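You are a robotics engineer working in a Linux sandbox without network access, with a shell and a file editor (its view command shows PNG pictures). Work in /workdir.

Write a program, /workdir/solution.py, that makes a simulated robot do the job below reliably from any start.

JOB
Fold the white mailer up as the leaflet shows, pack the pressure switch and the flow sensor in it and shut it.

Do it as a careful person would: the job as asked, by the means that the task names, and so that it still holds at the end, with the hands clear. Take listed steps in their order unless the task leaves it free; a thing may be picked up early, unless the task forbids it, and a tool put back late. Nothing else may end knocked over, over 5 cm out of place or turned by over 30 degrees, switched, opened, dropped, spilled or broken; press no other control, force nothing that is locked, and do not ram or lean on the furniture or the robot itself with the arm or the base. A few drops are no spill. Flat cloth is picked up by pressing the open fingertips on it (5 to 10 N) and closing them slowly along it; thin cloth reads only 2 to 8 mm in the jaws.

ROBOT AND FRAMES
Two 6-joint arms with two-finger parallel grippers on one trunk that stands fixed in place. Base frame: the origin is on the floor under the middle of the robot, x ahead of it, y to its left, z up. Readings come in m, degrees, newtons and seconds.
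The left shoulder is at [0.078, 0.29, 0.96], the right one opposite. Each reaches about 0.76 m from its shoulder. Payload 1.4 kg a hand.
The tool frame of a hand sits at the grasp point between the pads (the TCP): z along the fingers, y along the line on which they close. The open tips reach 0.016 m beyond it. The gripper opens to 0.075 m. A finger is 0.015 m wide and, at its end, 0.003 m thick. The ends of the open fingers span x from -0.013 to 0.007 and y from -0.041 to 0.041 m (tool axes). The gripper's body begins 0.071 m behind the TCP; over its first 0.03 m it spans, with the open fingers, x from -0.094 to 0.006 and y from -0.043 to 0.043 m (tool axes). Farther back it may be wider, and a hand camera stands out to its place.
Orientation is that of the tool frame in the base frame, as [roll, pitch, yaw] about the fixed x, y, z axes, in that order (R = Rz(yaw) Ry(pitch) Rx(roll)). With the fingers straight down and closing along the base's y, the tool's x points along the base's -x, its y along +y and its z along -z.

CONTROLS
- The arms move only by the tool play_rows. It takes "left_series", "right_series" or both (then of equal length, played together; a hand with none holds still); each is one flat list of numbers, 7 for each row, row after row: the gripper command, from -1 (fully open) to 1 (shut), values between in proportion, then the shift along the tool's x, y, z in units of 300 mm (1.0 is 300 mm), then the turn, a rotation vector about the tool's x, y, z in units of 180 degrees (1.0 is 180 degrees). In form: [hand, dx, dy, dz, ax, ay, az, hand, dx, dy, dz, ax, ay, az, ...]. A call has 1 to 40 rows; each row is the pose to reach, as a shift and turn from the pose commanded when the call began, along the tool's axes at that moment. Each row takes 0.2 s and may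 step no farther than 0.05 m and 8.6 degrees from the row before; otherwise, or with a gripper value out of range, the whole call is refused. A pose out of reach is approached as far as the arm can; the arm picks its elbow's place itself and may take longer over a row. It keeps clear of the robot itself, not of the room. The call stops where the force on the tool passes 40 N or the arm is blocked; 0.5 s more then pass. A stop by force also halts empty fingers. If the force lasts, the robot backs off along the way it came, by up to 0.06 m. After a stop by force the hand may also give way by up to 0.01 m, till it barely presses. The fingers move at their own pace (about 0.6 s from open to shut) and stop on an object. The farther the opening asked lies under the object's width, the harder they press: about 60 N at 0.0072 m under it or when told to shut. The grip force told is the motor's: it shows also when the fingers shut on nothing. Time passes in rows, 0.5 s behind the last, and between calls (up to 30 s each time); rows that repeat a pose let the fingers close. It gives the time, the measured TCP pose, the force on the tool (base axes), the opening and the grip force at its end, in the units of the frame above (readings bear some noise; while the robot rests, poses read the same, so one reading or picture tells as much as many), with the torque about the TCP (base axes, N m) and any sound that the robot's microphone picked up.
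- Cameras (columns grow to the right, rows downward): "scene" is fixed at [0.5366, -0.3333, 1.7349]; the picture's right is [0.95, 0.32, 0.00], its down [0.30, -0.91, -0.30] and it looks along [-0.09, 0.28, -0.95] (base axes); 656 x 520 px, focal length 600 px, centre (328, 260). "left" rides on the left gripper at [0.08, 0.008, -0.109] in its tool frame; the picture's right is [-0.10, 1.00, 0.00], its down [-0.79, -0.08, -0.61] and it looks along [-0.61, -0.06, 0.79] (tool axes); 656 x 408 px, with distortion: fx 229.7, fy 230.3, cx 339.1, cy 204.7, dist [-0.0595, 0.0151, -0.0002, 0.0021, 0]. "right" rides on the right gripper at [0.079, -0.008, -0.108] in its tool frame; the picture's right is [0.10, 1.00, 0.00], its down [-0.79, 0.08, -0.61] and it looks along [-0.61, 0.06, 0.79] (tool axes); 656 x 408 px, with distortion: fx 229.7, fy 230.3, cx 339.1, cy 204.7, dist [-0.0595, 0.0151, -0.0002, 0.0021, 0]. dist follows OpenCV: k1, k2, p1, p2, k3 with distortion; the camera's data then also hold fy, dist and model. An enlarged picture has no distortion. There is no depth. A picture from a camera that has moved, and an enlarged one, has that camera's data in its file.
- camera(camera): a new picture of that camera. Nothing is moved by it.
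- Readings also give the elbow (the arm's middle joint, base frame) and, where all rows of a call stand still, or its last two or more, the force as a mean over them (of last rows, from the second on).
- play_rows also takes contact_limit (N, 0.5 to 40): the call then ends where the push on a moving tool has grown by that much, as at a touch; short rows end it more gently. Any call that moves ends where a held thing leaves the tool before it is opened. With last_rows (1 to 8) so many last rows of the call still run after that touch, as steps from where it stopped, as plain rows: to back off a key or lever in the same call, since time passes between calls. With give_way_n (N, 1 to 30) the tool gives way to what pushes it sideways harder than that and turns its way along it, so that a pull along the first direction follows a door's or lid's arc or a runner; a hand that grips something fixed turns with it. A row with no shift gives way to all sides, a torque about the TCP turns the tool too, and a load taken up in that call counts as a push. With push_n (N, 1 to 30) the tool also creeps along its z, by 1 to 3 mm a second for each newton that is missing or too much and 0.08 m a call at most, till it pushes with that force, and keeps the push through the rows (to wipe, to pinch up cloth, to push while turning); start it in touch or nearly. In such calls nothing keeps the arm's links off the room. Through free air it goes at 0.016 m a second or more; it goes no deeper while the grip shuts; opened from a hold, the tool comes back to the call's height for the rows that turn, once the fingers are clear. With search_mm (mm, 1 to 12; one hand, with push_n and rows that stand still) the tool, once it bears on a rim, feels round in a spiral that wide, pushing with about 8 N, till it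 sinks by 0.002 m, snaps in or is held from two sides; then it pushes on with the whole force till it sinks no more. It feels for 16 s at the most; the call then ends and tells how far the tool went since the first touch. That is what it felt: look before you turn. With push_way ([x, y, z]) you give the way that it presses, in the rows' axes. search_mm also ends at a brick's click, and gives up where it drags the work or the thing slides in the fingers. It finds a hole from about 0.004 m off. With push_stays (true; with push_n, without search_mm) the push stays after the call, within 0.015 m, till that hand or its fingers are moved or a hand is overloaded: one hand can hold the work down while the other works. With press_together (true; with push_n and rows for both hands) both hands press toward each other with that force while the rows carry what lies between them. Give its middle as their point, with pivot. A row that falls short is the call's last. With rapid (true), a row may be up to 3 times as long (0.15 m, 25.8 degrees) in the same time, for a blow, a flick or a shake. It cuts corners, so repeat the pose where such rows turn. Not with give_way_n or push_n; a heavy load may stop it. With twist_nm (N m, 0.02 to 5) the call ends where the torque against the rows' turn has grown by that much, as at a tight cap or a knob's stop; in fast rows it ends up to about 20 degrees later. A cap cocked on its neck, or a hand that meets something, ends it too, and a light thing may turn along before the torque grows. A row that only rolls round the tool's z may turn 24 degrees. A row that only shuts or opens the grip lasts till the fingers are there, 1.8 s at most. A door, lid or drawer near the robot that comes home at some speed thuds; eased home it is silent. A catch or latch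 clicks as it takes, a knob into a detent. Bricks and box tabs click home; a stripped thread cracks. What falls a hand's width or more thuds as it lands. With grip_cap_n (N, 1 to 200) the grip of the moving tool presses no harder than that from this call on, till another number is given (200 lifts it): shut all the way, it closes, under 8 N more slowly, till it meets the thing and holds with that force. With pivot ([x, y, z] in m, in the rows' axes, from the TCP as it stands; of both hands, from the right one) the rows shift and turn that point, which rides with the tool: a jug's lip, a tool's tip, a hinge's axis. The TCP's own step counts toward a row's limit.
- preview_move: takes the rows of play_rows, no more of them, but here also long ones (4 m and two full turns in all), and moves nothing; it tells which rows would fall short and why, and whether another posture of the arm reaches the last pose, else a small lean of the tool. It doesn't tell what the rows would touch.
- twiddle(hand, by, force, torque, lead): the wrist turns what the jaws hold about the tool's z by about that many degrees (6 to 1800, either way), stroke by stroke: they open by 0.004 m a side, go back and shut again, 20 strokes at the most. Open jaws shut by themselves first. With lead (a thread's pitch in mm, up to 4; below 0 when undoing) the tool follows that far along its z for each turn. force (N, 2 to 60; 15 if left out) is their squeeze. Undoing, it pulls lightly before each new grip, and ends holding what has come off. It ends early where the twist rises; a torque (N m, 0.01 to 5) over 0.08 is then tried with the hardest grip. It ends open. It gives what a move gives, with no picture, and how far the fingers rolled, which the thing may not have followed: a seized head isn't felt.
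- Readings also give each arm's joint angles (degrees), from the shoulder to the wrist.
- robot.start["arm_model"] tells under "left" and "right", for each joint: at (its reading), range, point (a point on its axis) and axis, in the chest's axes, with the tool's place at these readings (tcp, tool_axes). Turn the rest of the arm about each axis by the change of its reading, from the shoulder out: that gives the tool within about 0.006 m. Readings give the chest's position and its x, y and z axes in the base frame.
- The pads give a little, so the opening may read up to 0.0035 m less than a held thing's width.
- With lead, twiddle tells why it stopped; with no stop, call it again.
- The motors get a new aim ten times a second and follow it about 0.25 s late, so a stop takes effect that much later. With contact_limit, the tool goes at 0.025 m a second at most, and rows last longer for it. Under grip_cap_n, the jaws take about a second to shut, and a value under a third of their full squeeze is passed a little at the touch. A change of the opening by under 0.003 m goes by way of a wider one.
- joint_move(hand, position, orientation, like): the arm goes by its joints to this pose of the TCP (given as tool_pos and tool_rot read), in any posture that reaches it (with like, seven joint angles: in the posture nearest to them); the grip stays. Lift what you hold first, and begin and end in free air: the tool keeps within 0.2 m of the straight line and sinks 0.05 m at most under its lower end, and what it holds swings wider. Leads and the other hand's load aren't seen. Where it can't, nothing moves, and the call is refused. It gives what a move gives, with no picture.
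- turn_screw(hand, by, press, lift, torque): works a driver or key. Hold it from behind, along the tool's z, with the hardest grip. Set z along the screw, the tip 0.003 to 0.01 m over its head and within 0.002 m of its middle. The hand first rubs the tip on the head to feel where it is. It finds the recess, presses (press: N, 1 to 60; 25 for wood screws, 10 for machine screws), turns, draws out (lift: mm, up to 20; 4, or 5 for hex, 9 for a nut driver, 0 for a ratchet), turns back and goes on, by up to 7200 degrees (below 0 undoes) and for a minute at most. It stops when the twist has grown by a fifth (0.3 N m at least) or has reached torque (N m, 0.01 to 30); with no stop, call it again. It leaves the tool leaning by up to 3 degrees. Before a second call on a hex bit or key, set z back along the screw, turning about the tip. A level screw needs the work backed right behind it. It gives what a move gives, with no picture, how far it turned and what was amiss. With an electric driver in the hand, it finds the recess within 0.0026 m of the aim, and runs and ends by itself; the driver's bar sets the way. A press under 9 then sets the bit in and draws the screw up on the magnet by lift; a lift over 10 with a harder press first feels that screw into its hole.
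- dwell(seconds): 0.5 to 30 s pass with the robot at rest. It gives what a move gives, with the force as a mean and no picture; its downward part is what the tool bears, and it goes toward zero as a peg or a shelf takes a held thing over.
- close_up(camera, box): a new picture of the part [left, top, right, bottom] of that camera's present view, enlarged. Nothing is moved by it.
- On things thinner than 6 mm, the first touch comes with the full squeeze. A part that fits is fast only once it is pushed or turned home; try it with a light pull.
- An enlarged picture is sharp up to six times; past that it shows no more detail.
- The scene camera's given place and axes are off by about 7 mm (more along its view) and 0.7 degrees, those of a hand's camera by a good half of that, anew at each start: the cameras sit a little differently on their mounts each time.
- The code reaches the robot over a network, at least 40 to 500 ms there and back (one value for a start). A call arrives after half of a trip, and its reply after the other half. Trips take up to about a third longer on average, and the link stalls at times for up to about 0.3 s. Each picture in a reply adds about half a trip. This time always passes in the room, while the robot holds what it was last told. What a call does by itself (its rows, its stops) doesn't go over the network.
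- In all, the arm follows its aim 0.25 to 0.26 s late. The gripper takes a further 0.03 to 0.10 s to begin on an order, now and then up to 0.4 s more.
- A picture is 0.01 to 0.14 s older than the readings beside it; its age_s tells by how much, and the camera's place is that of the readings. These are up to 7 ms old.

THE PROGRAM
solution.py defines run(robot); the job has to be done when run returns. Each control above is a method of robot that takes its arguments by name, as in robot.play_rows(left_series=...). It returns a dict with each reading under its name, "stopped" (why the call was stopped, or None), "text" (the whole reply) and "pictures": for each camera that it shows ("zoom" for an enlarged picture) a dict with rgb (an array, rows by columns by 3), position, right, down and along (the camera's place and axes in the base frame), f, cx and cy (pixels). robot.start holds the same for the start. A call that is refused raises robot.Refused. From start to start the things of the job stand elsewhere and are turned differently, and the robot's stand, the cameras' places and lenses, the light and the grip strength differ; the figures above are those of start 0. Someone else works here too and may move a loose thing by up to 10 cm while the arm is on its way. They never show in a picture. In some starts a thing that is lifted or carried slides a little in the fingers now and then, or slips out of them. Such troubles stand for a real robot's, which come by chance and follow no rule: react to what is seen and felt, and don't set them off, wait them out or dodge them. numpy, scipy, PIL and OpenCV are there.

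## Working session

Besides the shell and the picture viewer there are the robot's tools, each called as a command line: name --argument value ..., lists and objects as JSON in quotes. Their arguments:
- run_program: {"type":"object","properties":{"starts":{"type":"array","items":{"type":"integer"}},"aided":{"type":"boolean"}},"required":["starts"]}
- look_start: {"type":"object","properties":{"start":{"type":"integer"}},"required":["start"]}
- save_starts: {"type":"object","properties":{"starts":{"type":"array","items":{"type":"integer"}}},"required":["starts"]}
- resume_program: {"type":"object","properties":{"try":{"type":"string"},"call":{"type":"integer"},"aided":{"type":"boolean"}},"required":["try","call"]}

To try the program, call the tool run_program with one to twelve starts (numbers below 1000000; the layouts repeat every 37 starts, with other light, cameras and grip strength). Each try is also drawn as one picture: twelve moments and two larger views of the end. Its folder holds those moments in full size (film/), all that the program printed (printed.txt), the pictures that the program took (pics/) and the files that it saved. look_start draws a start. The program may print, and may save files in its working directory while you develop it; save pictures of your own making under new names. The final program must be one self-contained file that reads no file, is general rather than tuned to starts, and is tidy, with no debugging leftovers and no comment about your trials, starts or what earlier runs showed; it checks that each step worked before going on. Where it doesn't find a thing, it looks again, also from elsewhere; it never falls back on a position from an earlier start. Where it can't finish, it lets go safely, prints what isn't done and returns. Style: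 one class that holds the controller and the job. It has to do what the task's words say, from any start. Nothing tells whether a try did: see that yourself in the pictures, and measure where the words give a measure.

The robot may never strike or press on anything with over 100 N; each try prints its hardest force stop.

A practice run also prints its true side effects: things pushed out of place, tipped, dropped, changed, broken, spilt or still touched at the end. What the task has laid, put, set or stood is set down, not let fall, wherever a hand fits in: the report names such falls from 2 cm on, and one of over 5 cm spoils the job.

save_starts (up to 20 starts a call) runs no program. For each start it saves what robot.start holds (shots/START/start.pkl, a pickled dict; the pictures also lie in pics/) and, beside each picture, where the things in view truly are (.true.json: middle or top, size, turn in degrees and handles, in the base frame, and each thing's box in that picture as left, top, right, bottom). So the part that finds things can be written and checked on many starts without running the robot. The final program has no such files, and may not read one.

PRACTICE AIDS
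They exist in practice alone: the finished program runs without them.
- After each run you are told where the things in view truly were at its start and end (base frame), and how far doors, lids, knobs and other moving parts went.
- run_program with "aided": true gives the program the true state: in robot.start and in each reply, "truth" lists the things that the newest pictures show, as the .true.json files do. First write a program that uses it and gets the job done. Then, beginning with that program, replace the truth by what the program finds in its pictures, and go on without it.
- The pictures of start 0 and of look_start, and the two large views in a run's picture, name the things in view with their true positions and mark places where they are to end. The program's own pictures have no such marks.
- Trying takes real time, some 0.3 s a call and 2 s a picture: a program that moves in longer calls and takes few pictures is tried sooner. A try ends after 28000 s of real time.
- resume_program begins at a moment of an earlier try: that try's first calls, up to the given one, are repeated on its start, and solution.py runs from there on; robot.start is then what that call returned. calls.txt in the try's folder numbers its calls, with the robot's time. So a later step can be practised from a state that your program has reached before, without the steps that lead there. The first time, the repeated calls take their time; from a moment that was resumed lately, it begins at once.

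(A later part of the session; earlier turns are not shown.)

View /workdir/v/a.png

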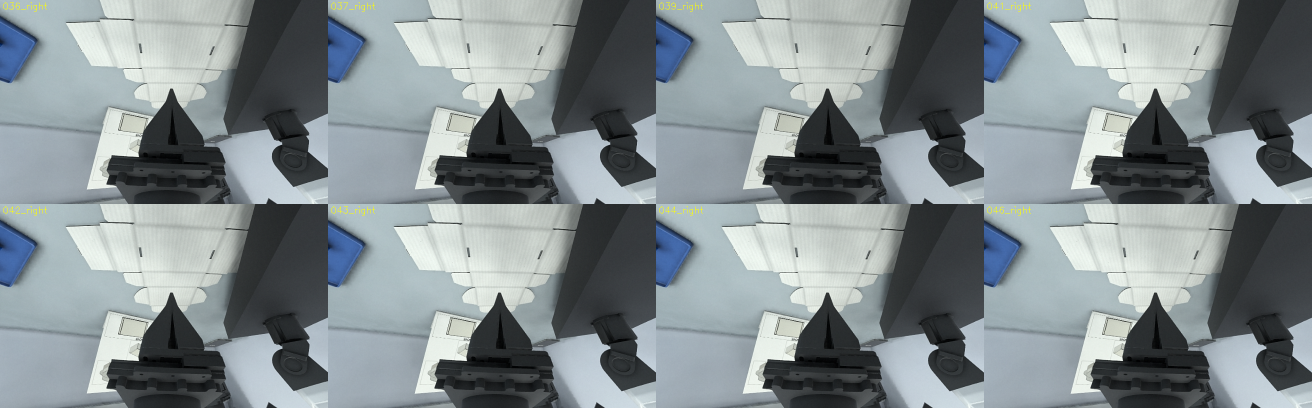

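```bash
cd /workdir && wc -l src/* && cat src/d_acts.py
```

```text
   333 src/a_geo.py
   184 src/b_vis.py
   140 src/c_find.py
   400 src/d_acts.py
    62 src/e_plan.py
   433 src/f_class.py
   417 src/g_job.py
  1969 total


# ---------------------------------------------------------------- what the hands do, in the mailer's frame
# An act is a list of beats. A beat is one hand's move, or a tuple of moves that both hands make together,
# or a dict of the angles that creases have come to, or the share of its way that the mailer is taken by the moves that follow.

Move = namedtuple("Move", "side hand opening force moment", defaults=(0, 0 * Z, 0 * Z))


def moves_of(beat):
    return [beat] if isinstance(beat, Move) else list(beat)


def placed(frame, move):
    return Move(move.side, frame @ move.hand, move.opening, frame[:3, :3] @ move.force, frame[:3, :3] @ move.moment)


def led(move, motion=np.eye(4), press=0):
    """A hold carried along with a motion, pressing down with so many newtons."""
    return Move(move.side, motion @ move.hand, move.opening, -press * Z)


def backed(move, distance, opening):
    return Move(move.side, move.hand @ pose(-distance * Z), opening)


def braced(hold, pusher, press):
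    """A hold that sets itself against most of the other hand's level push."""
    force = -0.7 * pusher.force * (1, 1, 0)
    return hold._replace(force=force - press * Z, moment=np.cross((pusher.hand - hold.hand)[:3, 3], force))


def taking(hold, distance, opening):
    return [backed(hold, distance, opening), backed(hold, 0, opening), backed(hold, 0, 0)]


def leaving(hold, distance, opening):
    return taking(hold, distance, opening)[::-1]


def in_panel(name, shape, spot, along, camera_side, ahead=0):
    """A hand that lies in a panel's plane, so that its jaws close on the card."""
    return folded(name, shape) @ aim((*spot, CARD / 2 + ahead), (*along, 0), (*camera_side, 0))


def off_panel(name, shape, spot, behind):
    """A point behind a panel, on the side that ends up outside."""
    return carry(folded(name, shape), (*spot, CARD / 2 - behind))


def refold(name, shape, **angles):
    """The motion of a panel when some creases change to these angles."""
    return folded(name, {**shape, **angles}) @ inv(folded(name, shape))


def viewpoint(side, target, heading, lean, distance, roll=0):
    """A shut hand whose camera looks at a point, past the fingers."""
    ray = leaning(heading, lean)
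    eye = aim(target - distance * ray, ray, leaning(heading, lean - 90)) @ turn(Z, roll) @ turn(Y, 17)
    return Move(side, eye @ pose((-80, 0, 125)))


def outward(side, point):
    """The heading from a shoulder to a point."""
    return atan(point[1] + side * SHOULDER_Y, point[0] - SHOULDER_X)


SPOTS = np.array([(-115, 0), (115, 0), (0, -20), (0, 165), (-170, 0), (170, 0), (-55, 130), (55, 130)])


def sliding(start, goal, spots):
    """Two fingertips press on the flat blank and drag it from one place to another."""
    def fingers(share, height, press=0, drag=0):
        here, onward = frames_at(start + np.outer((share, share + 0.01), goal - start))
        moves = []
        for side, spot in zip(HANDS, spots):
            tip, next_tip = (carry(frame, (*spot, CARD + height)) for frame in (here, onward))
            heading, reach = outward(side, tip), norm(tip[:2] - (SHOULDER_X, -side * SHOULDER_Y))
            hand = aim(tip, leaning(heading, np.interp(reach, (180, 300, 420, 620), (-14, 0, 6, 42))), leaning(heading, -90))
            moves.append(placed(inv(here), Move(side, hand, 0, drag * unit(next_tip - tip) - press * Z)))
        return [float(share), tuple(moves)]

    drag = [beat for share in (*np.linspace(0, 1, 9), 1) for beat in fingers(share, 0, 13, 7)]
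    return fingers(0, 45) + fingers(0, 4) + fingers(0, 0) + fingers(0, 0, 13) + drag + fingers(1, 0, 13) + fingers(1, 1) + fingers(1, 80)


def prying(tilt, opening, press, height=CARD, shut=False):
    """The left hand stands with one finger on the floor; the other one is at the front wall's edge."""
    inner = pose((-35, -44 + 0.4 * (opening - 63), height)) @ turn(X, -tilt) @ aim(0 * Z, -Z, -X)
    return Move(LEFT, inner @ pose(-(opening / 2 + 2) * Y), 0 if shut else opening, -press * Z)


PRY_DOWN = [prying(-3, 72, 0, 50), prying(-3, 72, 0, 8), prying(-3, 72, 13), prying(-3, 63, 13), prying(-3, 63, 18), prying(-3, 63, 18)]
PRY_UP = [prying(-3, 63, 22, shut=True)] + [prying(tilt, 63, 22, shut=True) for tilt in (1, 5, 10, 15, 19)]
PRY_OFF = [prying(19, 75, 8), prying(19, 75, 0), prying(19, 75, 0, 60)]


def front_pusher(angle, radius=44, behind=5, force=0, lean=55):
    tip = off_panel("front", {"front": angle}, (30, -51.5 - radius), behind)
    return Move(RIGHT, aim(tip, leaning(105, lean), -X), 0, force * np.array([0, sin(angle), cos(angle)]))


UNDER_FRONT = [front_pusher(18, 88), front_pusher(0, 72, -4), front_pusher(0, 44, -4), front_pusher(22, 42)]
OVERFOLD = ([front_pusher(a, force=np.interp(a, (30, 55, 85), (0, 2, 3))) for a in np.linspace(30, 144, 9)]
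            + [front_pusher(a) for a in (120, 100, 80, 60)] + [front_pusher(60, 80, 15), {"front": 71}])


def pinning(spot, heading):
    """The left hand comes down and presses on the card."""
    def finger(height, press=0):
        return Move(LEFT, aim((*spot, CARD) - height * leaning(heading, 22), leaning(heading, 30), -X), 0, -press * Z)

    return [finger(70), finger(25), finger(4), finger(0), finger(0, 3)] + [finger(0, 12)] * 3


def floor_raised(angle):
    return turn(X, -angle, PANELS["back"].hinge)


def floor_lifter(angle):
    move = front_pusher(14, np.interp(angle, (15, 55), (42, 30)), 4)
    return move._replace(hand=pose(carry(floor_raised(angle), move.hand[:3, 3]), move.hand[:3, :3]))


PIN_BACK, PIN_FLOOR = pinning((0, 92), -50), pinning((10, 20), 0)
RAISE_FLOOR = [beat for angle in (5, 15, 25, 40, 55, 70, 82, 92, 92, 75, 60, 45, 30, 18, 8)
               for beat in ({"back": angle, "tip": -angle}, floor_lifter(angle))] + [{"back": 38, "tip": 0, "front": 30}]
LAY_FLOOR = [led(PIN_FLOOR[-1], pose(carry(floor_raised(angle), (0, 20, 7)) - (0, 20, CARD))) for angle in (90, 65, 45, 30, 15, 0)] + PIN_FLOOR[-5:]
FIRST_FOLDS = [{}] + PRY_DOWN + UNDER_FRONT[:2] + PRY_UP + UNDER_FRONT[2:] + PRY_OFF + PIN_BACK + RAISE_FLOOR + LAY_FLOOR + OVERFOLD


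def front_hold(side, shape):
    return Move(side, in_panel("front", shape, (side * 45, -81.5), (0, 1), (-1, 0)))


def slant_front_hold(side, shape):
    return Move(side, in_panel("front", shape, (side * 42, -80), (-side * sin(28), cos(28)), (side, 0)))


def lid_hold(side, shape):
    return Move(side, in_panel("lid", shape, (side * 56, 160), (-side * cos(35), -sin(35)), (0, -1)))


def ear_hold(side, shape):
    return Move(side, in_panel(("back ear", side), shape, (side * 99, 84), (-side * cos(40), -sin(40)), (0, -1)))


def wall_hold(side, _):
    return Move(side, aim((side * 80, 0, 32), leaning(90, 55), -Y))


def raising_back(angle):
    """Folds the back wall far over by its left ear, taking the mailer along to where the arm can do so."""
    def hold(back, press):
        return led(ear_hold(LEFT, {"back": back}), press=press)

    act = []
    for share in np.linspace(0, 1, 7)[1:]:
        back = angle + share * (100 - angle)
        act += [share, {"back": back}, hold(back, 2)]
    return act + [hold(back, 3) for back in (115, 130, 144, 144, 125, 105, 78)] + [{"back": 70}]


def carrying(hold):
    return [beat for share in np.linspace(0, 1, 7)[1:] for beat in (share, {}, led(hold))]


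def steadying(side, back):
    """The hand on the lid stands the back wall at an angle and presses down along it."""
    return lid_hold(side, {"back": back})._replace(force=-8 * np.array([0, cos(back), sin(back)]) - 0.05 * (back - 70) * Y)


def folding_ears(side, shape):
    """A finger pushes first the back ear and then the front ear far round."""
    def finger(end, angle, radius=None, behind=6, up=0):
        name = ("back ear" if end > 0 else "front ear", side)
        if end > 0:
            tilt, swing, height, usual = np.interp(angle, (0, 60), (24, 10)), -angle / 10, 24, 27 + angle / 10
        else:
            tilt, swing, height, usual = np.interp(angle, (0, 140), (25, -10)), 0, 18, 35 + max(0, angle - 60) / 14
        tip = off_panel(name, {**shape, name: angle}, (side * (80 + (radius or usual)), end * (51.5 + height)), behind) + up * Z
        return Move(side, pose(tip) @ turn(X, tilt) @ turn(Z, side * swing) @ aim(0 * Z, leaning(90 + 90 * side, 48), side * X))

    def swing_in(end):
        return [finger(end, a) for a in (0, 20, 40, 60, 80, 100, 120, 135, 150, 150)] + [finger(end, a, 40, 9) for a in (120, 90, 60)]

    above = finger(-1, 60, 60, 8, 45)
    return ([finger(1, 0, 75, 20, 30), finger(1, 0, 65, 20), finger(1, 0, 30, 20)] + swing_in(1)
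            + [finger(-1, 35, 70, 0, 15), finger(-1, 0, 66, 16, 5), finger(-1, 0, 35, 14)] + swing_in(-1)
            + [above, {("back ear", side): 68, ("front ear", side): 68}])


def ear_jaws(side, u, v, height, opening=0):
    """Jaws that reach over the front wall and straddle both ears of a side, the outer finger at u."""
    return Move(side, aim((side * (u - opening / 2), v, height), leaning(90, np.interp(height, (12, 28), (43, 56))), -Y), opening)


def pinching_ears(side):
    """The other hand stands the back wall upright for the pinch, and then bends the lid out of the side panels' way."""
    jaws = [ear_jaws(side, *numbers) for numbers in ((106, -20, 100, 40), (106, 6, 62, 40), (106, 18, 34, 40), (80, 18, 30, 30),
                                                     (79, 16, 24, 10), (80, 11, 14, 8), (79, 11, 14), (79, 11, 14))]
    return (jaws[:4] + [steadying(-side, 96)] + jaws[4:] + [led(jaws[-1], press=3)]
            + [lid_hold(-side, {"back": 92, "lid": lid}) for lid in (0, -12, -24, -24, -10)]
            + [{"back": 92, "lid": -9, ("front ear", side): 92, ("back ear", side): 92, ("back ear", -side): 88}])


def wall_jaws(side, u, height, lean, opening=0, force=(0, 0)):
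    """The inner finger's tip at a place in the side wall's section; the hand leans outward."""
    middle = (side * (u + opening / 2 * cos(lean)), -3, height - opening / 2 * sin(lean))
    return Move(side, pose(middle) @ turn(Y, side * lean) @ aim(0 * Z, leaning(90, 30), -Y), opening, np.array([side * force[0], 0, force[1]]))


def under_side(side, hold):
    """The holding hand rolls the mailer so that the other one gets under the side panel."""
    rolled = led(hold, turn(Y, -9 * side, (-83 * side, 0, 0)))
    return [wall_jaws(side, 215, 60, 55), led(hold), (rolled, wall_jaws(side, 215, 30, 55)), wall_jaws(side, 212, 12, 55),
            wall_jaws(side, 178, 12, 55), wall_jaws(side, 178, 30, 55), led(hold), hold]


def raising_side(side, angles=(25, 35, 45, 55, 65, 75, 82, 88)):
    radii = np.interp(angles, (20, 60), (97, 90))
    return [wall_jaws(side, 83.3 + r * cos(a), 1.5 + r * sin(a), 55, 0, (-sin(a), cos(a))) for a, r in zip(angles, radii)]


def creasing_side(side, hold):
    """Raises a side panel and lets it spring back halfway, where it keeps the ears in."""
    return (under_side(side, hold) + raising_side(side) + raising_side(side, (100, 112, 112, 90, 70, 50))
            + [wall_jaws(side, 190, 100, 55), {("outer", side): 52, ("top", side): 5, ("inner", side): 5}])


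def standing_side(side):
    """Stands a side panel upright that has been creased before."""
    return [wall_jaws(side, 200, 90, 55), wall_jaws(side, 180, 48, 55)] + raising_side(side)[1:]


def rolling(side):
    """One finger rolls the inner wall over the ears while the other one stays outside the outer wall."""
    act = []
    for angle in range(15, 151, 15):
        u, height = 80 - 33 * sin(angle) + 4.85 * cos(angle), 56.6 + 33 * cos(angle) + 4.85 * sin(angle)
        lean = np.interp(angle, (0, 45, 90, 135, 170), (55, 50, 30, 10, 0))
        opening = max(0, (np.interp(angle, (0, 30, 120, 170), (85, 89, 88, 85.5)) - u) / cos(lean))
        act.append(wall_jaws(side, u, height, lean, opening, (-2.5 * max(cos(angle), 0), -2.5 * sin(angle))))
    return act


def clamping(side):
    """The jaws close on the double wall while they rise, so that the tab gets over the floor."""
    return [wall_jaws(side, *numbers) for numbers in ((66, 29, 2, 20), (71, 33, 4, 10), (80, 37, 6), (80, 37, 6), (80, 34, 0))]


def squaring_front(side, angle):
    """The jaws turn the front wall from that angle till its ears stand on the floor."""
    return [led(slant_front_hold(side, {"front": a}), press=8) for a in (*np.linspace(angle, 95, 6), 95)] + [{"front": 92, ("front ear", side): 88}]


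def easing_walls(ear_pinch):
    """Front and back wall lean a little inward when their ears stand on the floor; both hands set them upright."""
    pinch = led(ear_pinch, refold("back", {"back": 92.7}, back=88))
    front = led(slant_front_hold(-pinch.side, {"front": 88}), press=8)
    return [(pinch, front)] * 3 + [{"front": 88, "back": 88}]


def locking(side, press):
    """The jaws press down on the double wall; once they slip, they drag its tab into the slot."""
    return [wall_jaws(side, 80, 33, 0, 0, (0, -press))] * 2


def off_side(side):
    return [wall_jaws(side, 65, 30, 0, 30)] * 2 + [led(wall_jaws(side, 65, 90, 0, 30), pose(-30 * Y))]


Grasp = namedtuple("Grasp", "hand lean short opening awkward")


def all_grasps():
    """The hand's poses on an item, in the item's frame, from the handiest to the most awkward."""
    leans = (*range(-10, 41, 7), 43, 47, 50)
    end, skew, lean, cant, short = np.array(list(itertools.product((0, 180), range(-35, 36, 5), leans, range(-15, 16, 5), (0, 6, 12, 18))), float).T
    hands = turn(Z, skew) @ turn(X, cant) @ turn(Y, -lean) @ aim(0 * Z, -Z, -X)
    tips = hands[:, :3, 2] * (10, 10, 0) + np.outer(-short, X) + np.outer(4 + np.abs(cant) / 4, Z)
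    awkward = (skew / 12) ** 2 + (cant / 8) ** 2 + ((lean - 32) / 20) ** 2 + short / 5
    return Grasp(*(column[np.argsort(awkward)] for column in (turn(Z, end) @ pose(tips) @ hands, lean, short, 57 + np.abs(skew) / 2, awkward)))


GRASPS = all_grasps()
BAYS = (-26, 26)


def picking(hand, opening):
    """The right hand comes down on an item, takes it and lifts it; backward, this sets it down."""
    over = Move(RIGHT, pose(25 * Z) @ hand, opening)
    return [led(backed(over, 40, opening), pose(10 * Z)), over, Move(RIGHT, hand, opening)] + [Move(RIGHT, hand)] * 6 + [Move(RIGHT, pose(45 * Z) @ hand)]


def stowing(u, grasp=Grasp(*(column[0] for column in GRASPS)), width=32):
    """The right hand sets an item down in the mailer, lengthwise from front to back; one that hangs askew turns flat in the jaws."""
    def jaws(height, opening=0, press=0):
        return Move(RIGHT, aim((u, 8 - 0.8 * grasp.short, height), leaning(90, np.clip(grasp.lean, 30, 42 - grasp.short / 2)), -Y), opening, -press * Z)

    return ([led(jaws(105), pose(-15 * Y)), jaws(80), jaws(18), jaws(9), jaws(9, 0, 4), jaws(9, 0, 4), jaws(9, 0, 1)]
            + [jaws(9, width + 10)] * 3 + [led(jaws(95, width + 10), pose(-5 * Y))])


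def swinging_tuck(shape):
    """The right hand takes the tuck from the side and turns it over, while the left one holds the lid."""
    def pinch(angle):
        return Move(RIGHT, in_panel("tuck", {**shape, "tuck": angle}, (40, 226), (-cos(12), -sin(12)), (0, -1)))

    begun = shape.get("tuck", 0)
    return (taking(pinch(begun), 70, 38) + [led(lid_hold(LEFT, shape), press=6)] + [pinch(a) for a in (*np.linspace(begun, 104, 8), 90, 75, 60)]
            + leaving(pinch(53), 70, 30) + [{"tuck": 53}])


def wing_jaws(side, shape, u, ahead, opening=0, v=None):
    """The pushing finger's tip at u, so far ahead of the lid; the other finger is behind it."""
    spot = (side * u, v or 143 + (u - 52) * 0.3)
    return Move(side, in_panel("lid", shape, spot, (-side * cos(32), -sin(32)), (0, -1), ahead - opening / 2), opening)


def swinging_wing(side, shape, holds):
    """The jaws take a wing and swing it round its crease."""
    def pinch(angle):
        return Move(side, in_panel(("wing", side), {**shape, ("wing", side): angle}, (side * 92, 146), (-side * cos(24), -sin(24)), (0, -1)))

    begun = shape.get(("wing", side), 0)
    return (taking(pinch(begun), 75, 38) + [led(hold, press=4) for hold in holds] + [pinch(a) for a in (*np.linspace(begun, 90, 7), 75, 60)]
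            + leaving(pinch(48), 50, 22) + [{("wing", side): 47}])


def flattening_wing(side, shape, holds):
    """A finger sweeps the wing on, and the jaws end up pressing it flat on the lid."""
    def jaws(a):
        reach = np.interp(shape["lid"], (15, 45), (30, 16)) * sin(a)
        move = wing_jaws(side, shape, 72 + 30 * cos(a), reach - 4 * cos(a), reach + 24, np.interp(a, (90, 160), (149, 143)))
        return move._replace(force=-2 * side * (a > 80) * sin(a) * X)

    return ([wing_jaws(side, shape, 135, 30, 36, 170), wing_jaws(side, shape, 118, 17, 42, 160)]
            + [(jaws(a), *(braced(hold, jaws(a), 6) for hold in holds)) for a in range(40, 161, 20)]
            + [wing_jaws(side, shape, 50, 7, 24)] + [(wing_hold(side, shape), *map(led, holds))] * 3 + [{("wing", side): 172}])


def wing_hold(side, shape):
    return wing_jaws(side, shape, 52, 1.5)


def tilting_lid(shape):
    """Both hands bring the lid forward till the roots of its wings are between the side walls."""
    return [beat for lid in np.linspace(shape["lid"], 44, 4)[1:]
            for beat in ({"lid": lid}, tuple(wing_hold(side, {**shape, "lid": lid}) for side in HANDS))]


def off_wing(side, shape):
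    return [wing_jaws(side, shape, *numbers) for numbers in ((52, 1.5), (55, 9, 18), (62, 14, 26), (80, 14, 26, 160), (125, 10, 26, 185))] + [{("wing", side): 95}]


TUCK_U = 17  # Beside the front wall's thumb notch.


def astride(front_finger, lean, opening, force):
    """The right hand with one finger ahead of the other, the front one at a point."""
    hand = pose(front_finger) @ turn(X, lean) @ aim(opening / 2 * Y, leaning(180, 20), X)
    return Move(RIGHT, hand, opening, np.array(force, float))


def tuck_jaws(shape, lean, gap, force=(0, 0, 0), behind=0):
    """One finger on the outside of the tuck, the other one that gap behind the lid."""
    front = off_panel("tuck", shape, (TUCK_U, 242), CARD / 2 + behind)
    normal = folded("lid", shape)[:3, 2]
    span = (off_panel("lid", shape, (0, 150), CARD / 2) - front) @ normal / (turn(X, lean)[:3, 1] @ normal)
    return astride(front, lean, min(72, max(0, span) + gap), force)


def folding_tuck(hold, shape):
    def jaws(a):
        force = np.interp(a, (60, 105), (1, 4)) * np.array([0, -cos(0.85 * a + 42), -sin(0.85 * a + 42)])
        return tuck_jaws({**shape, "tuck": a}, 20, np.interp(a, (50, 80), (8, 0)), force)

    start = tuck_jaws({**shape, "tuck": 42}, 20, 16, behind=6)
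    return [backed(start, 40, start.opening), start] + [(jaws(a), braced(hold, jaws(a), 3)) for a in range(45, 106, 15)] + [{"tuck": 108}]


def lowering_lid(hold, shape):
    """Both hands swing the lid down till the tuck's edge is inside the front wall."""
    jaws = {lid: tuck_jaws({**shape, "lid": lid, "tuck": 113}, 20 + 0.6 * (lid - 43), 3, (0, 3, -2)) for lid in (43, 50, 57, 63, 68)}
    return [(move, braced(led(hold, refold("lid", shape, lid=lid)), move, 2)) for lid, move in jaws.items()] + [{"lid": 68}]


def shutting(hold, shape):
    """The right hand's back finger takes the lid over and presses it home; its front finger then sets the front wall upright."""
    def finger(lid, press, lean=5, opening=55):
        tip = off_panel("lid", {**shape, "lid": lid}, (TUCK_U, 174.6), CARD / 2)
        return astride(tip - opening * turn(X, lean)[:3, 1], lean, opening, -press * Z)

    def drawn(distance, rise):
        return led(backed(hold, distance, 18), pose(-rise * folded("lid", shape)[:3, 2]))

    return ([(finger(69, 4, 30, 44), led(hold)), finger(69, 4, 15, 50), finger(69, 4), drawn(0, 5), drawn(10, 6), drawn(50, 10), drawn(70, 20)]
            + [finger(78, 5), finger(85, 6), finger(90, 8), finger(92, 12), finger(92, 12), finger(92, 10, 18, 58)] + [finger(92, 10, 18, 37)] * 3
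            + [finger(92, 6, 18, 58), finger(88, 0, 18, 58), finger(45, 0, 18, 58), {"lid": 91, "tuck": 90, ("wing", LEFT): 95, ("wing", RIGHT): 95}])
```

```bash
cd /workdir && cat src/f_class.py
```

```text
# ---------------------------------------------------------------- the controller and the job

Shot = namedtuple("Shot", "camera joints mount view flat pixel")


class Snag(Exception):
    """A step did not go as it should."""


def require(condition, trouble):
    if not condition:
        raise Snag(trouble)


def true_camera(camera, joints, mount, faults):
    if camera == SCENE:
        return mount @ nudge(faults)
    return true_hand(camera, joints, faults) @ mount @ nudge(faults[6:12])


class MailerPacker:
    """Drives both arms and does the job."""

    def __init__(self, robot):
        self.robot, self.reading = robot, robot.start
        self.faults = {camera: np.zeros(len(spread)) for camera, spread in FAULT_SPREAD.items()}
        self.orders = {side: self.read_hand(side) for side in HANDS}
        self.moves = {side: Move(side, self.hand(side), JAWS) for side in HANDS}
        self.adrift, self.holders, self.lift = set(HANDS), set(), dict.fromkeys(HANDS, 0)
        self.shape, self.things, self.bench = {"x": 380, "y": 0, "yaw": 0}, {}, None
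        self.clicks, self.packed, self.last_pick = 0, {}, None
        self.chance = np.random.default_rng(0)

    # ------------------------------------------------------------ moving

    @property
    def place(self):
        return np.array([self.shape[key] for key in PLACE[:3]], float)

    @property
    def frame(self):
        return lying(*self.place)

    def angle(self, crease):
        return self.shape.get(crease, 0)

    def read_hand(self, side):
        rotation = Rotation.from_euler("xyz", self.reading[HANDS[side] + "_tool_rot"], degrees=True).as_matrix()
        return pose(1e3 * np.array(self.reading[HANDS[side] + "_tool_pos"]) - BENCH * Z, rotation) @ pose(TIP * Z)

    def hand(self, side):
        return true_hand(side, solve(side, self.read_hand(side)), self.faults[side])

    def opening(self, side):
        return 1e3 * self.reading[HANDS[side] + "_opening"]

    def laden(self, side):
        """Whether a hand has one of the items in its jaws."""
        return self.moves[side].opening == 0 and self.opening(side) > 14

    def balls(self, side):
        return hull(side, solve(side, self.hand(side)), self.opening(side))

    def hold(self, side):
        """A hand's last move, in the mailer's frame."""
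        return placed(inv(self.frame), self.moves[side])

    def rest_as_read(self, side):
        """Rows count from the last pose ordered, which is not known after a stop; this orders the pose that the hand has got to."""
        hand, self.orders[side] = HANDS[side], self.read_hand(side)
        self.adrift.add(side)
        with contextlib.suppress(self.robot.Refused):
            self.reading = self.robot.joint_move(hand=hand, position=self.reading[hand + "_tool_pos"],
                                                 orientation=self.reading[hand + "_tool_rot"], like=self.reading[hand + "_joint angles"])
            if not self.reading["stopped"]:
                self.adrift.remove(side)

    def play(self, rows, grip):
        """Plays rows of {side: (pose as the motors read it, opening)}."""
        for _ in range(len(rows) // 40 + 4):
            batch, series = rows[:40], {}
            for side in rows[0]:
                steps = inv(self.orders[side] @ pose(-TIP * Z)) @ np.array([row[side][0] for row in batch]) @ pose(-TIP * Z)
                jaws = np.clip([1 - 2 * row[side][1] / JAWS for row in batch], -1, 1)
                numbers = np.column_stack([jaws, steps[:, :3, 3] / 300, Rotation.from_matrix(steps[:, :3, :3]).as_rotvec() / np.pi])
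                series[HANDS[side] + "_series"] = numbers.ravel().tolist()
            try:
                self.reading = self.robot.play_rows(**series, grip_cap_n=grip)
            except self.robot.Refused as refusal:
                raise Snag(f"a move was refused ({refusal})") from refusal
            self.clicks += "click" in str(self.reading.get("heard"))
            stopped, short = self.reading["stopped"] or "", re.findall(r"short by ([\d.]+) m and ([\d.]+) deg", self.reading["text"])
            harmless = not stopped or "left the tool" in stopped
            self.orders.update({side: order for side, (order, _) in batch[-1].items()})
            for side in (batch[0] if harmless else HANDS) if stopped or short else []:
                self.rest_as_read(side)
            require(harmless, stopped)
            require(all(float(way) < 0.012 and float(angle) < 8 for way, angle in short), "an arm could not follow")
            done = np.clip(int((re.findall(r"row (\d+)", stopped) or [1])[0]), 1, len(batch)) - 1 if stopped else len(batch)
            rows = self.in_short_rows(rows[done:])
            if not rows:
                return
        raise Snag("a move was stopped again and again")

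    def in_short_rows(self, rows):
        short, last = [], dict(self.orders)
        for row in rows:
            ends = {side: (last[side] @ pose(-TIP * Z), order @ pose(-TIP * Z)) for side, (order, _) in row.items()}
            count = int(max(max(np.divide(apart(*pair), (47, 8.4))) for pair in ends.values())) + 1
            parts = {side: between(*pair, np.arange(1, count + 1) / count) @ pose(TIP * Z) for side, pair in ends.items()}
            short += [{side: (parts[side][k], row[side][1]) for side in row} for k in range(count)]
            last.update({side: order for side, (order, _) in row.items()})
        return short

    def go(self, beats, pace=14, grip=200):
        """Makes moves given in the world frame, by at most pace mm a row."""
        moves, rows = dict(self.moves), []
        sides = {move.side for beat in beats for move in moves_of(beat)}
        for beat in beats:
            before, moves = moves, {**moves, **{move.side: move for move in moves_of(beat)}}
            pairs = [(before[side], moves[side]) for side in sides]
            count = int(max(max(*np.divide(apart(a.hand, b.hand), (pace, 8.2)), norm(a.force - b.force) / 4.1) for a, b in pairs)) + 1
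            shares, orders = np.arange(1, count + 1) / count, {}
            for a, b in pairs:
                joints = true_joints(a.side, pose(self.lift[a.side] * Z) @ between(a.hand, b.hand, shares), self.faults[a.side])
                require((joints > JOINT_RANGE[:, 0] - (3, 3, -12, 3, 3, 3)).all() and (joints < JOINT_RANGE[:, 1] + 3).all(), "a place is out of reach")
                pushes = np.outer(1 - shares, np.r_[a.force, a.moment]) + np.outer(shares, np.r_[b.force, b.moment])
                orders[a.side] = chain(a.side, joints + strain(a.side, joints, pushes))[0]
            rows += [{side: (orders[side][k], moves[side].opening) for side in sides} for k in range(count)]
        try:
            self.play(self.in_short_rows(rows), grip)
        except Snag:
            self.moves = {side: Move(side, self.hand(side), self.opening(side) * (self.opening(side) > 10)) for side in HANDS}
            raise
        self.moves = moves

    def bear(self, beats):
        """Makes moves that press on the bench, where the arms are stiff: after each, the force read corrects the hand's height."""
        done = 0
        for count, beat in enumerate(beats, 1):
            pressing = [move for move in beat if move.force[2] < -10]
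            if pressing or count == len(beats):
                self.go(beats[done:count])
                done = count
            for move in pressing:
                excess = self.reading[HANDS[move.side] + "_ft_force"][2] + move.force[2] - 2
                self.lift[move.side] = np.clip(self.lift[move.side] + excess / 4, -5, 8)

    def perform(self, act, goal=None, feel=False, **manner):
        """Does an act on the mailer, which may take it to another place, and notes what becomes of it."""
        start, shape, beats = self.place, dict(self.shape), []
        for beat in act:
            if isinstance(beat, dict):
                shape.update(beat)
            elif isinstance(beat, float):
                shape.update(zip(PLACE, start + beat * (goal - start)))
            else:
                beats.append([placed(lying(*(shape[key] for key in PLACE[:3])), move) for move in moves_of(beat)])
        (self.bear if feel else self.go)(beats, **manner)
        self.shape = shape

    def travel(self, move):
        """Takes a hand through free air to a move given in the world frame, round all that is in the way."""
        side, faults, self.lift[move.side] = move.side, self.faults[move.side], 0
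        start, goal = (true_joints(side, m.hand, faults) for m in (self.moves[side], move))
        card, other, radii = cKDTree(card_points(self.shape)), self.balls(-side), BALL_RADII.copy()
        radii[0] += 38 * self.laden(side)

        def room(joints):
            balls = hull(side, solve(side, true_hand(side, joints, faults)), move.opening)
            near = np.minimum(card.query(balls, distance_upper_bound=70)[0], balls[..., 2]) - radii
            return np.min([near.min(1), self.things_room(balls, radii), arms_room(balls, other), own_room(balls),
                           22 + 4 * joint_room(joints).min(1)], 0)

        spread = self.chance.normal(size=(300, 6)) * self.chance.uniform(0.2, 1.5, (300, 1)) * (18, 14, 18, 22, 22, 10)
        on_the_way = start + self.chance.random((300, 1)) * (goal - start)
        shifted = pose(self.chance.normal((0, 0, 50), 60, (300, 3))) @ chain(side, on_the_way)[0]
        detours = np.vstack([on_the_way + spread - (0, 8, 0, 0, 0, 0), solve(side, shifted)])
        corners, lack = route(start, goal, room, 22, np.array([1.5, 1.5, 2, 3, 4, 8]), detours)
        require(lack < 16, f"the {HANDS[side]} arm has no free way")
        hands = true_hand(side, np.vstack([line(a, b, 0.25) for a, b in zip(corners, corners[1:])]), faults)
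        effort = np.cumsum(np.max(np.divide(apart(hands[:-1], hands[1:]), [[38], [7.3]]), 0))
        rows = np.searchsorted(effort, np.linspace(0, effort[-1], int(effort[-1]) + 2)[1:-1])
        self.go([Move(side, hand, move.opening) for hand in hands[rows]] + [move], pace=45)
        if side in self.adrift:
            self.rest_as_read(side)
            self.go([move])

    def begin(self, act, **manner):
        """Travels to an act's first move and does the rest of it."""
        self.travel(placed(self.frame, act[0]))
        if act[1:]:
            self.perform(act[1:], **manner)

    def gather(self, moves):
        """Takes both free hands to their moves, given in the mailer's frame."""
        def room(move):
            return arms_room(hull(move.side, solve(move.side, move.hand), move.opening), self.balls(-move.side))

        first, second = sorted((placed(self.frame, move) for move in moves), key=room, reverse=True)
        if min(room(first), arms_room(*map(self.balls, HANDS))) < 15:
            self.park_both()
        self.travel(first)
        self.travel(second)

    def park(self, side):
        parked = true_hand(side, PARKED, self.faults[side])
        if apart(parked, self.moves[side].hand)[0] > 20:
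            self.travel(Move(side, parked))

    def park_both(self):
        with contextlib.suppress(Snag):
            self.park(RIGHT)
        self.park(LEFT)
        self.park(RIGHT)

    # ------------------------------------------------------------ finding room

    def bench_room(self, points):
        """How far points lie inside the part of the bench that things were seen to lie on."""
        return -(points[..., :2] @ self.bench[:, :2].T + self.bench[:, 2]).max(-1)

    def things_room(self, points, radii=0):
        return (np.min([body_room(points)] + [block_room(block, points) + 3 for block in self.things.values()], 0) - radii).min(-1)

    def mailer_room(self, frames, shape):
        on_bench = self.bench_room(carry(frames, PANELS["floor"].outline)).min(-1) + 25
        return np.minimum(self.things_room(carry(frames, outline_points(shape, 20))), on_bench)

    def leeway(self, act, goals, together=True):
        """For each goal of the mailer: an act's least leeway in joint ranges and clearances (1 is enough), and how cramped it is in all."""
        least, cramp, alive = np.full(len(goals), 9.0), np.zeros(len(goals)), np.arange(len(goals))

        def note(leeway):
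            least[alive] = np.minimum(least[alive], leeway)
            cramp[alive] += np.exp(-2 * np.maximum(leeway, -30))

        def scenes():
            frames, done = frames_at(goals), {}
            for beat in act:
                if isinstance(beat, float):
                    frames, done = frames_at(self.place + beat * (goals - self.place)), {}
                elif isinstance(beat, dict):
                    yield frames, beat
                elif any(m.side not in done or max(np.divide(apart(m.hand, done[m.side].hand), (15, 6))) > 1 for m in moves_of(beat)):
                    done.update({move.side: move for move in moves_of(beat)})
                    yield frames, moves_of(beat)

        for frames, beat in scenes():
            for move in [] if isinstance(beat, dict) else beat:
                faults = self.faults[move.side]
                note(joint_room(solve(move.side, inv(shoulder_seat(faults)) @ frames[alive] @ move.hand) - faults[:6]).min(1) / 6)
                alive = alive[least[alive] >= min(-1.5, least[alive].max() - 1)]
        shape, arms = self.shape, {}
        for frames, beat in scenes():
            if isinstance(beat, dict):
                shape = {**shape, **beat}
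                note(self.mailer_room(frames[alive], shape) / 12)
                alive = alive[least[alive] >= min(-1.5, least[alive].max() - 1)]
        alive = alive[np.argsort(cramp[alive])[:2000]]
        alive = alive[::len(alive) // 700 + 1]
        for frames, beat in scenes():
            for move in [] if isinstance(beat, dict) else beat:
                arms[move.side] = hull(move.side, solve(move.side, frames[alive] @ move.hand), move.opening)
                note((self.things_room(arms[move.side], BALL_RADII) - 4) / 10)
            if together and len(arms) == 2 and not isinstance(beat, dict):
                note((arms_room(arms[LEFT], arms[RIGHT]) - 4) / 10)
        return goals[alive], least[alive], cramp[alive]

    def hand_leeway(self, hands, opening, item, mind_mailer):
        """The right hand's leeway (1 is enough) at each of these poses on an item."""
        way = np.array([move.hand for move in picking(hands, opening)[:3]])
        least = joint_room(true_joints(RIGHT, way, self.faults[RIGHT])).min((0, 2)) / 6
        alive = np.flatnonzero(least > 0)
        balls = hull(RIGHT, solve(RIGHT, hands[alive]), opening)
        rooms = [block_room(block, balls) for name, block in self.things.items() if name not in (item, TRAY)]
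        rooms += [body_room(balls)] + mind_mailer * [cKDTree(card_points(self.shape)).query(balls, distance_upper_bound=70)[0]]
        below = np.minimum(balls[..., 2], block_room(self.things[TRAY], balls)) - BALL_RADII
        least[alive] = np.min([least[alive], (np.min(rooms, 0) - BALL_RADII).min(1) / 10, below[:, FINGERS:].min(1) / 8], 0)
        return least

    def fits_here(self, act):
        return self.leeway(act, self.place[None])[1][0]

    def station(self, act, places=STATIONS, together=True):
        """The best place for the mailer in an act, and the act's leeway there."""
        goals, least, cramp = self.leeway(act, places, together)
        best = np.argmin(cramp + norm((goals - self.place) * (1, 1, 2), axis=1) / 1500)
        return goals[best], least[best]

    # ------------------------------------------------------------ looking

    def shot(self, camera, around=None):
        """A picture from a camera; given points, it is enlarged around them."""
        if around is None:
            picture = self.robot.camera(camera=CAMERAS[camera])["pictures"][CAMERAS[camera]]
        else:
            scene = self.robot.start["pictures"]["scene"]
            whole = make_view(scene, camera_pose(scene) @ nudge(self.faults[SCENE]), None) if camera == SCENE else self.shot(camera).view
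            at, size = pixels(whole, around), np.array(whole.tone.shape[::-1])
            half = size / 2 * np.clip(1.1 * (np.ptp(at, axis=0) / size).max() + 0.05, 0.2, 0.9)
            middle = np.clip((at.min(0) + at.max(0)) / 2, half, size - half)
            picture = self.robot.close_up(camera=CAMERAS[camera], box=np.r_[middle - half, middle + half].astype(int).tolist())["pictures"]["zoom"]
        joints, mount = None, camera_pose(picture)
        if camera != SCENE:
            joints, mount = solve(camera, self.read_hand(camera)), inv(self.read_hand(camera)) @ mount
        eye = true_camera(camera, joints, mount, self.faults[camera])
        balls = np.vstack([np.column_stack([self.balls(side), BALL_RADII]) for side in HANDS])
        return Shot(camera, joints, mount, make_view(picture, eye, balls[norm(balls[:, :3] - eye[:3, 3], axis=1) > 50]), None, None)

    def look(self, *sides, doubt=5, unsure=()):
        """Looks where the mailer is and how its creases stand, with these hands' cameras and the scene's.

        The creases named in unsure are sought over their whole range.
        """
        views = [self.shot(side).view for side in sides] + [self.shot(SCENE, card_points(self.shape)).view]
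        return self.make_out(views, doubt, unsure)

    def make_out(self, views, doubt, unsure):
        def spread(shape, doubt):
            return {"x": doubt, "y": doubt, "yaw": doubt / 2, "z": 1, **play_of(shape)}

        def gauged(sight):
            shape = dict(sight.shape)
            for name in unsure:
                shape[name] = max(range(0, 135, 5), key=lambda angle: (matches(sight.views, {**shape, name: angle}, 3)[0] - 0.5).sum())
            return fit(sight.views, shape, spread(shape, 3))

        sight = gauged(fit(views, self.shape, spread(self.shape, doubt)))
        for view in views[:-1] + [None] if sight.agreement < 0.68 else []:
            found = find_mailer(view or self.shot(SCENE).view, self.shape, play_of(self.shape), 150).shape
            sight = max(sight, gauged(fit(views, found, spread(found, 4))), key=lambda s: s.count * s.agreement)
        require(sight.agreement > 0.55, "the mailer could not be made out")
        before = self.place
        self.shape = {**sight.shape, "z": 0, "yaw": before[2] + wrap(sight.shape["yaw"] - before[2])}
        return norm((self.place - before) * (1, 1, 1.5))

    def vantage(self, side, target):
        """A steep view of a point from a place that the hand can well get to."""
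        moves = [viewpoint(side, target, outward(side, target) + heading, lean, distance)
                 for lean, distance, heading in itertools.product(range(15, 70, 10), (380, 460, 560), (0, -25, 25))]
        return moves[np.argmax(np.minimum(self.view_leeway(side, moves), 1))]

    def view_leeway(self, side, moves):
        joints = solve(side, np.array([move.hand for move in moves]))
        balls = hull(side, joints)
        room = np.minimum(self.things_room(balls, BALL_RADII), arms_room(balls, self.balls(-side)))
        return np.min([joint_room(joints).min(1) / 4, room / 45, own_room(balls) / 35], 0)

    def calibration_views(self, side):
        """Views of the blank from postures as unlike each other as may be."""
        moves = []
        for heading, lean, distance, roll, x, y in self.chance.uniform((-45, 0, 270, -65, -25, 15), (45, 60, 360, 65, 25, 65), (600, 6)):
            target = carry(self.frame, (x, y, 0))
            moves.append(viewpoint(side, target, outward(side, target) + heading, lean, distance, roll))
        joints = solve(side, np.array([move.hand for move in moves]))
        good = np.flatnonzero(self.view_leeway(side, moves) > 1)
        require(len(good) > 8, "there is no room to look at the blank")
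        chosen = [good[norm(joints[good] - joints[good].mean(0), axis=1).argmin()]]
        while len(chosen) < 8:
            chosen.append(good[norm((joints[good, None] - joints[chosen]) * (1, 1, 1, 1, 1, 0.6), axis=2).min(1).argmax()])
        return [moves[k] for k in chosen[:1] + sorted(chosen[1:], key=lambda k: joints[k, 5])]

    def calibrate(self, shots):
        """Finds the faults of arms and cameras, and the blank's place, that make all shots of the flat blank agree."""
        spread = np.concatenate(list(FAULT_SPREAD.values()))

        def unpack(numbers):
            return dict(zip(FAULT_SPREAD, np.split(numbers[3:] * spread, (15, 30))))

        def misses(numbers):
            faults, blank = unpack(numbers), lying(*numbers[:3])
            eyes = [true_camera(s.camera, s.joints, s.mount, faults[s.camera]) for s in shots]
            return [pixels(s.view._replace(pose=eye), carry(blank, s.flat)) - s.pixel for s, eye in zip(shots, eyes)]

        first = np.r_[self.place, np.concatenate(list(self.faults.values())) / spread]
        best = least_squares(lambda numbers: np.r_[0.7 * np.vstack(misses(numbers)).ravel(), numbers[3:]], first, loss="soft_l1", f_scale=2).x
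        self.faults, self.shape = unpack(best), dict(zip(PLACE, best[:3]))
        return np.array([miss.std() + norm(miss.mean(0)) for miss in misses(best)])

    def blank_in(self, shot, reach):
        """A shot with the blank's edges marked in it, as a list of one; or an empty list."""
        lean = 0.7 if shot.camera == SCENE else 3.5
        sight = find_mailer(shot.view, self.shape, {"z": 12, "tip": lean, "roll": lean}, reach)
        sight = fit([shot.view], sight.shape, {"x": 4, "y": 4, "yaw": 2, "z": 6, "tip": lean / 2, "roll": lean / 2})
        edges = visible_edges(shot.view, sight.shape)
        seen = np.flatnonzero(matches([shot.view], sight.shape)[0] > 0.5)[::12]
        return [shot._replace(flat=edges.flat[seen], pixel=edges.pixel[seen])] if sight.agreement > 0.7 and sight.count > 120 else []

    def survey(self):
        """Finds the blank and what stands around it, and measures the arms and cameras against the blank."""
        self.park_both()
        shots = self.blank_in(self.shot(SCENE), 360)
        for side in [] if shots else HANDS:
            self.travel(viewpoint(side, np.array([400., 0, 0]), 40 * side, 30, 480))
            shots += self.blank_in(self.shot(side), 360)
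            self.park(side)
        require(shots, "the mailer was not found")
        self.shape = fit_blank(shots[0])
        self.find_surroundings()
        shots = self.blank_in(self.shot(SCENE, card_points(self.shape)), 60) or shots
        for side in HANDS:
            for move in self.calibration_views(side):
                with contextlib.suppress(Snag):
                    self.travel(move)
                shots += self.blank_in(self.shot(side), 100)
                misses = self.calibrate(shots)
            self.park(side)
            require(sum(shot.camera == side for shot in shots) >= 5, f"the {HANDS[side]} camera did not make the blank out")
        require(self.look() < 4 and np.median(misses) < 2, "the pictures of the blank do not agree")
        self.find_surroundings()

    def find_surroundings(self):
        self.things.pop(TRAY, None)
        found = {}
        for camera in (SCENE, RIGHT, LEFT):
            if camera != SCENE:
                self.travel(viewpoint(camera, np.array([560., 60, 0]), 30 * camera, 45, 560))
            view = self.shot(camera).view
            found = {LEAFLET: found.get(LEAFLET) or find_leaflet(view, self.place[:2]),
                     TRAY: found.get(TRAY) or find_block(view, TRAY, self.place, 700, 0)}
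            self.things.update({name: block for name, block in found.items() if block})
            if camera != SCENE:
                self.park(camera)
            if all(found.values()):
                break
        require(all(found.values()), "the tray or the leaflet was not found")
        tray, leaflet = (carry(found[name].frame, CORNERS * found[name].size) for name in (TRAY, LEAFLET))
        self.bench = ConvexHull(np.vstack([card_points(self.shape), tray, leaflet])[:, :2]).equations
        view = self.shot(SCENE, tray).view
        self.things.update({item: block for item in ITEMS for block in [find_block(view, item, tray.mean(0), 150)] if block})
```

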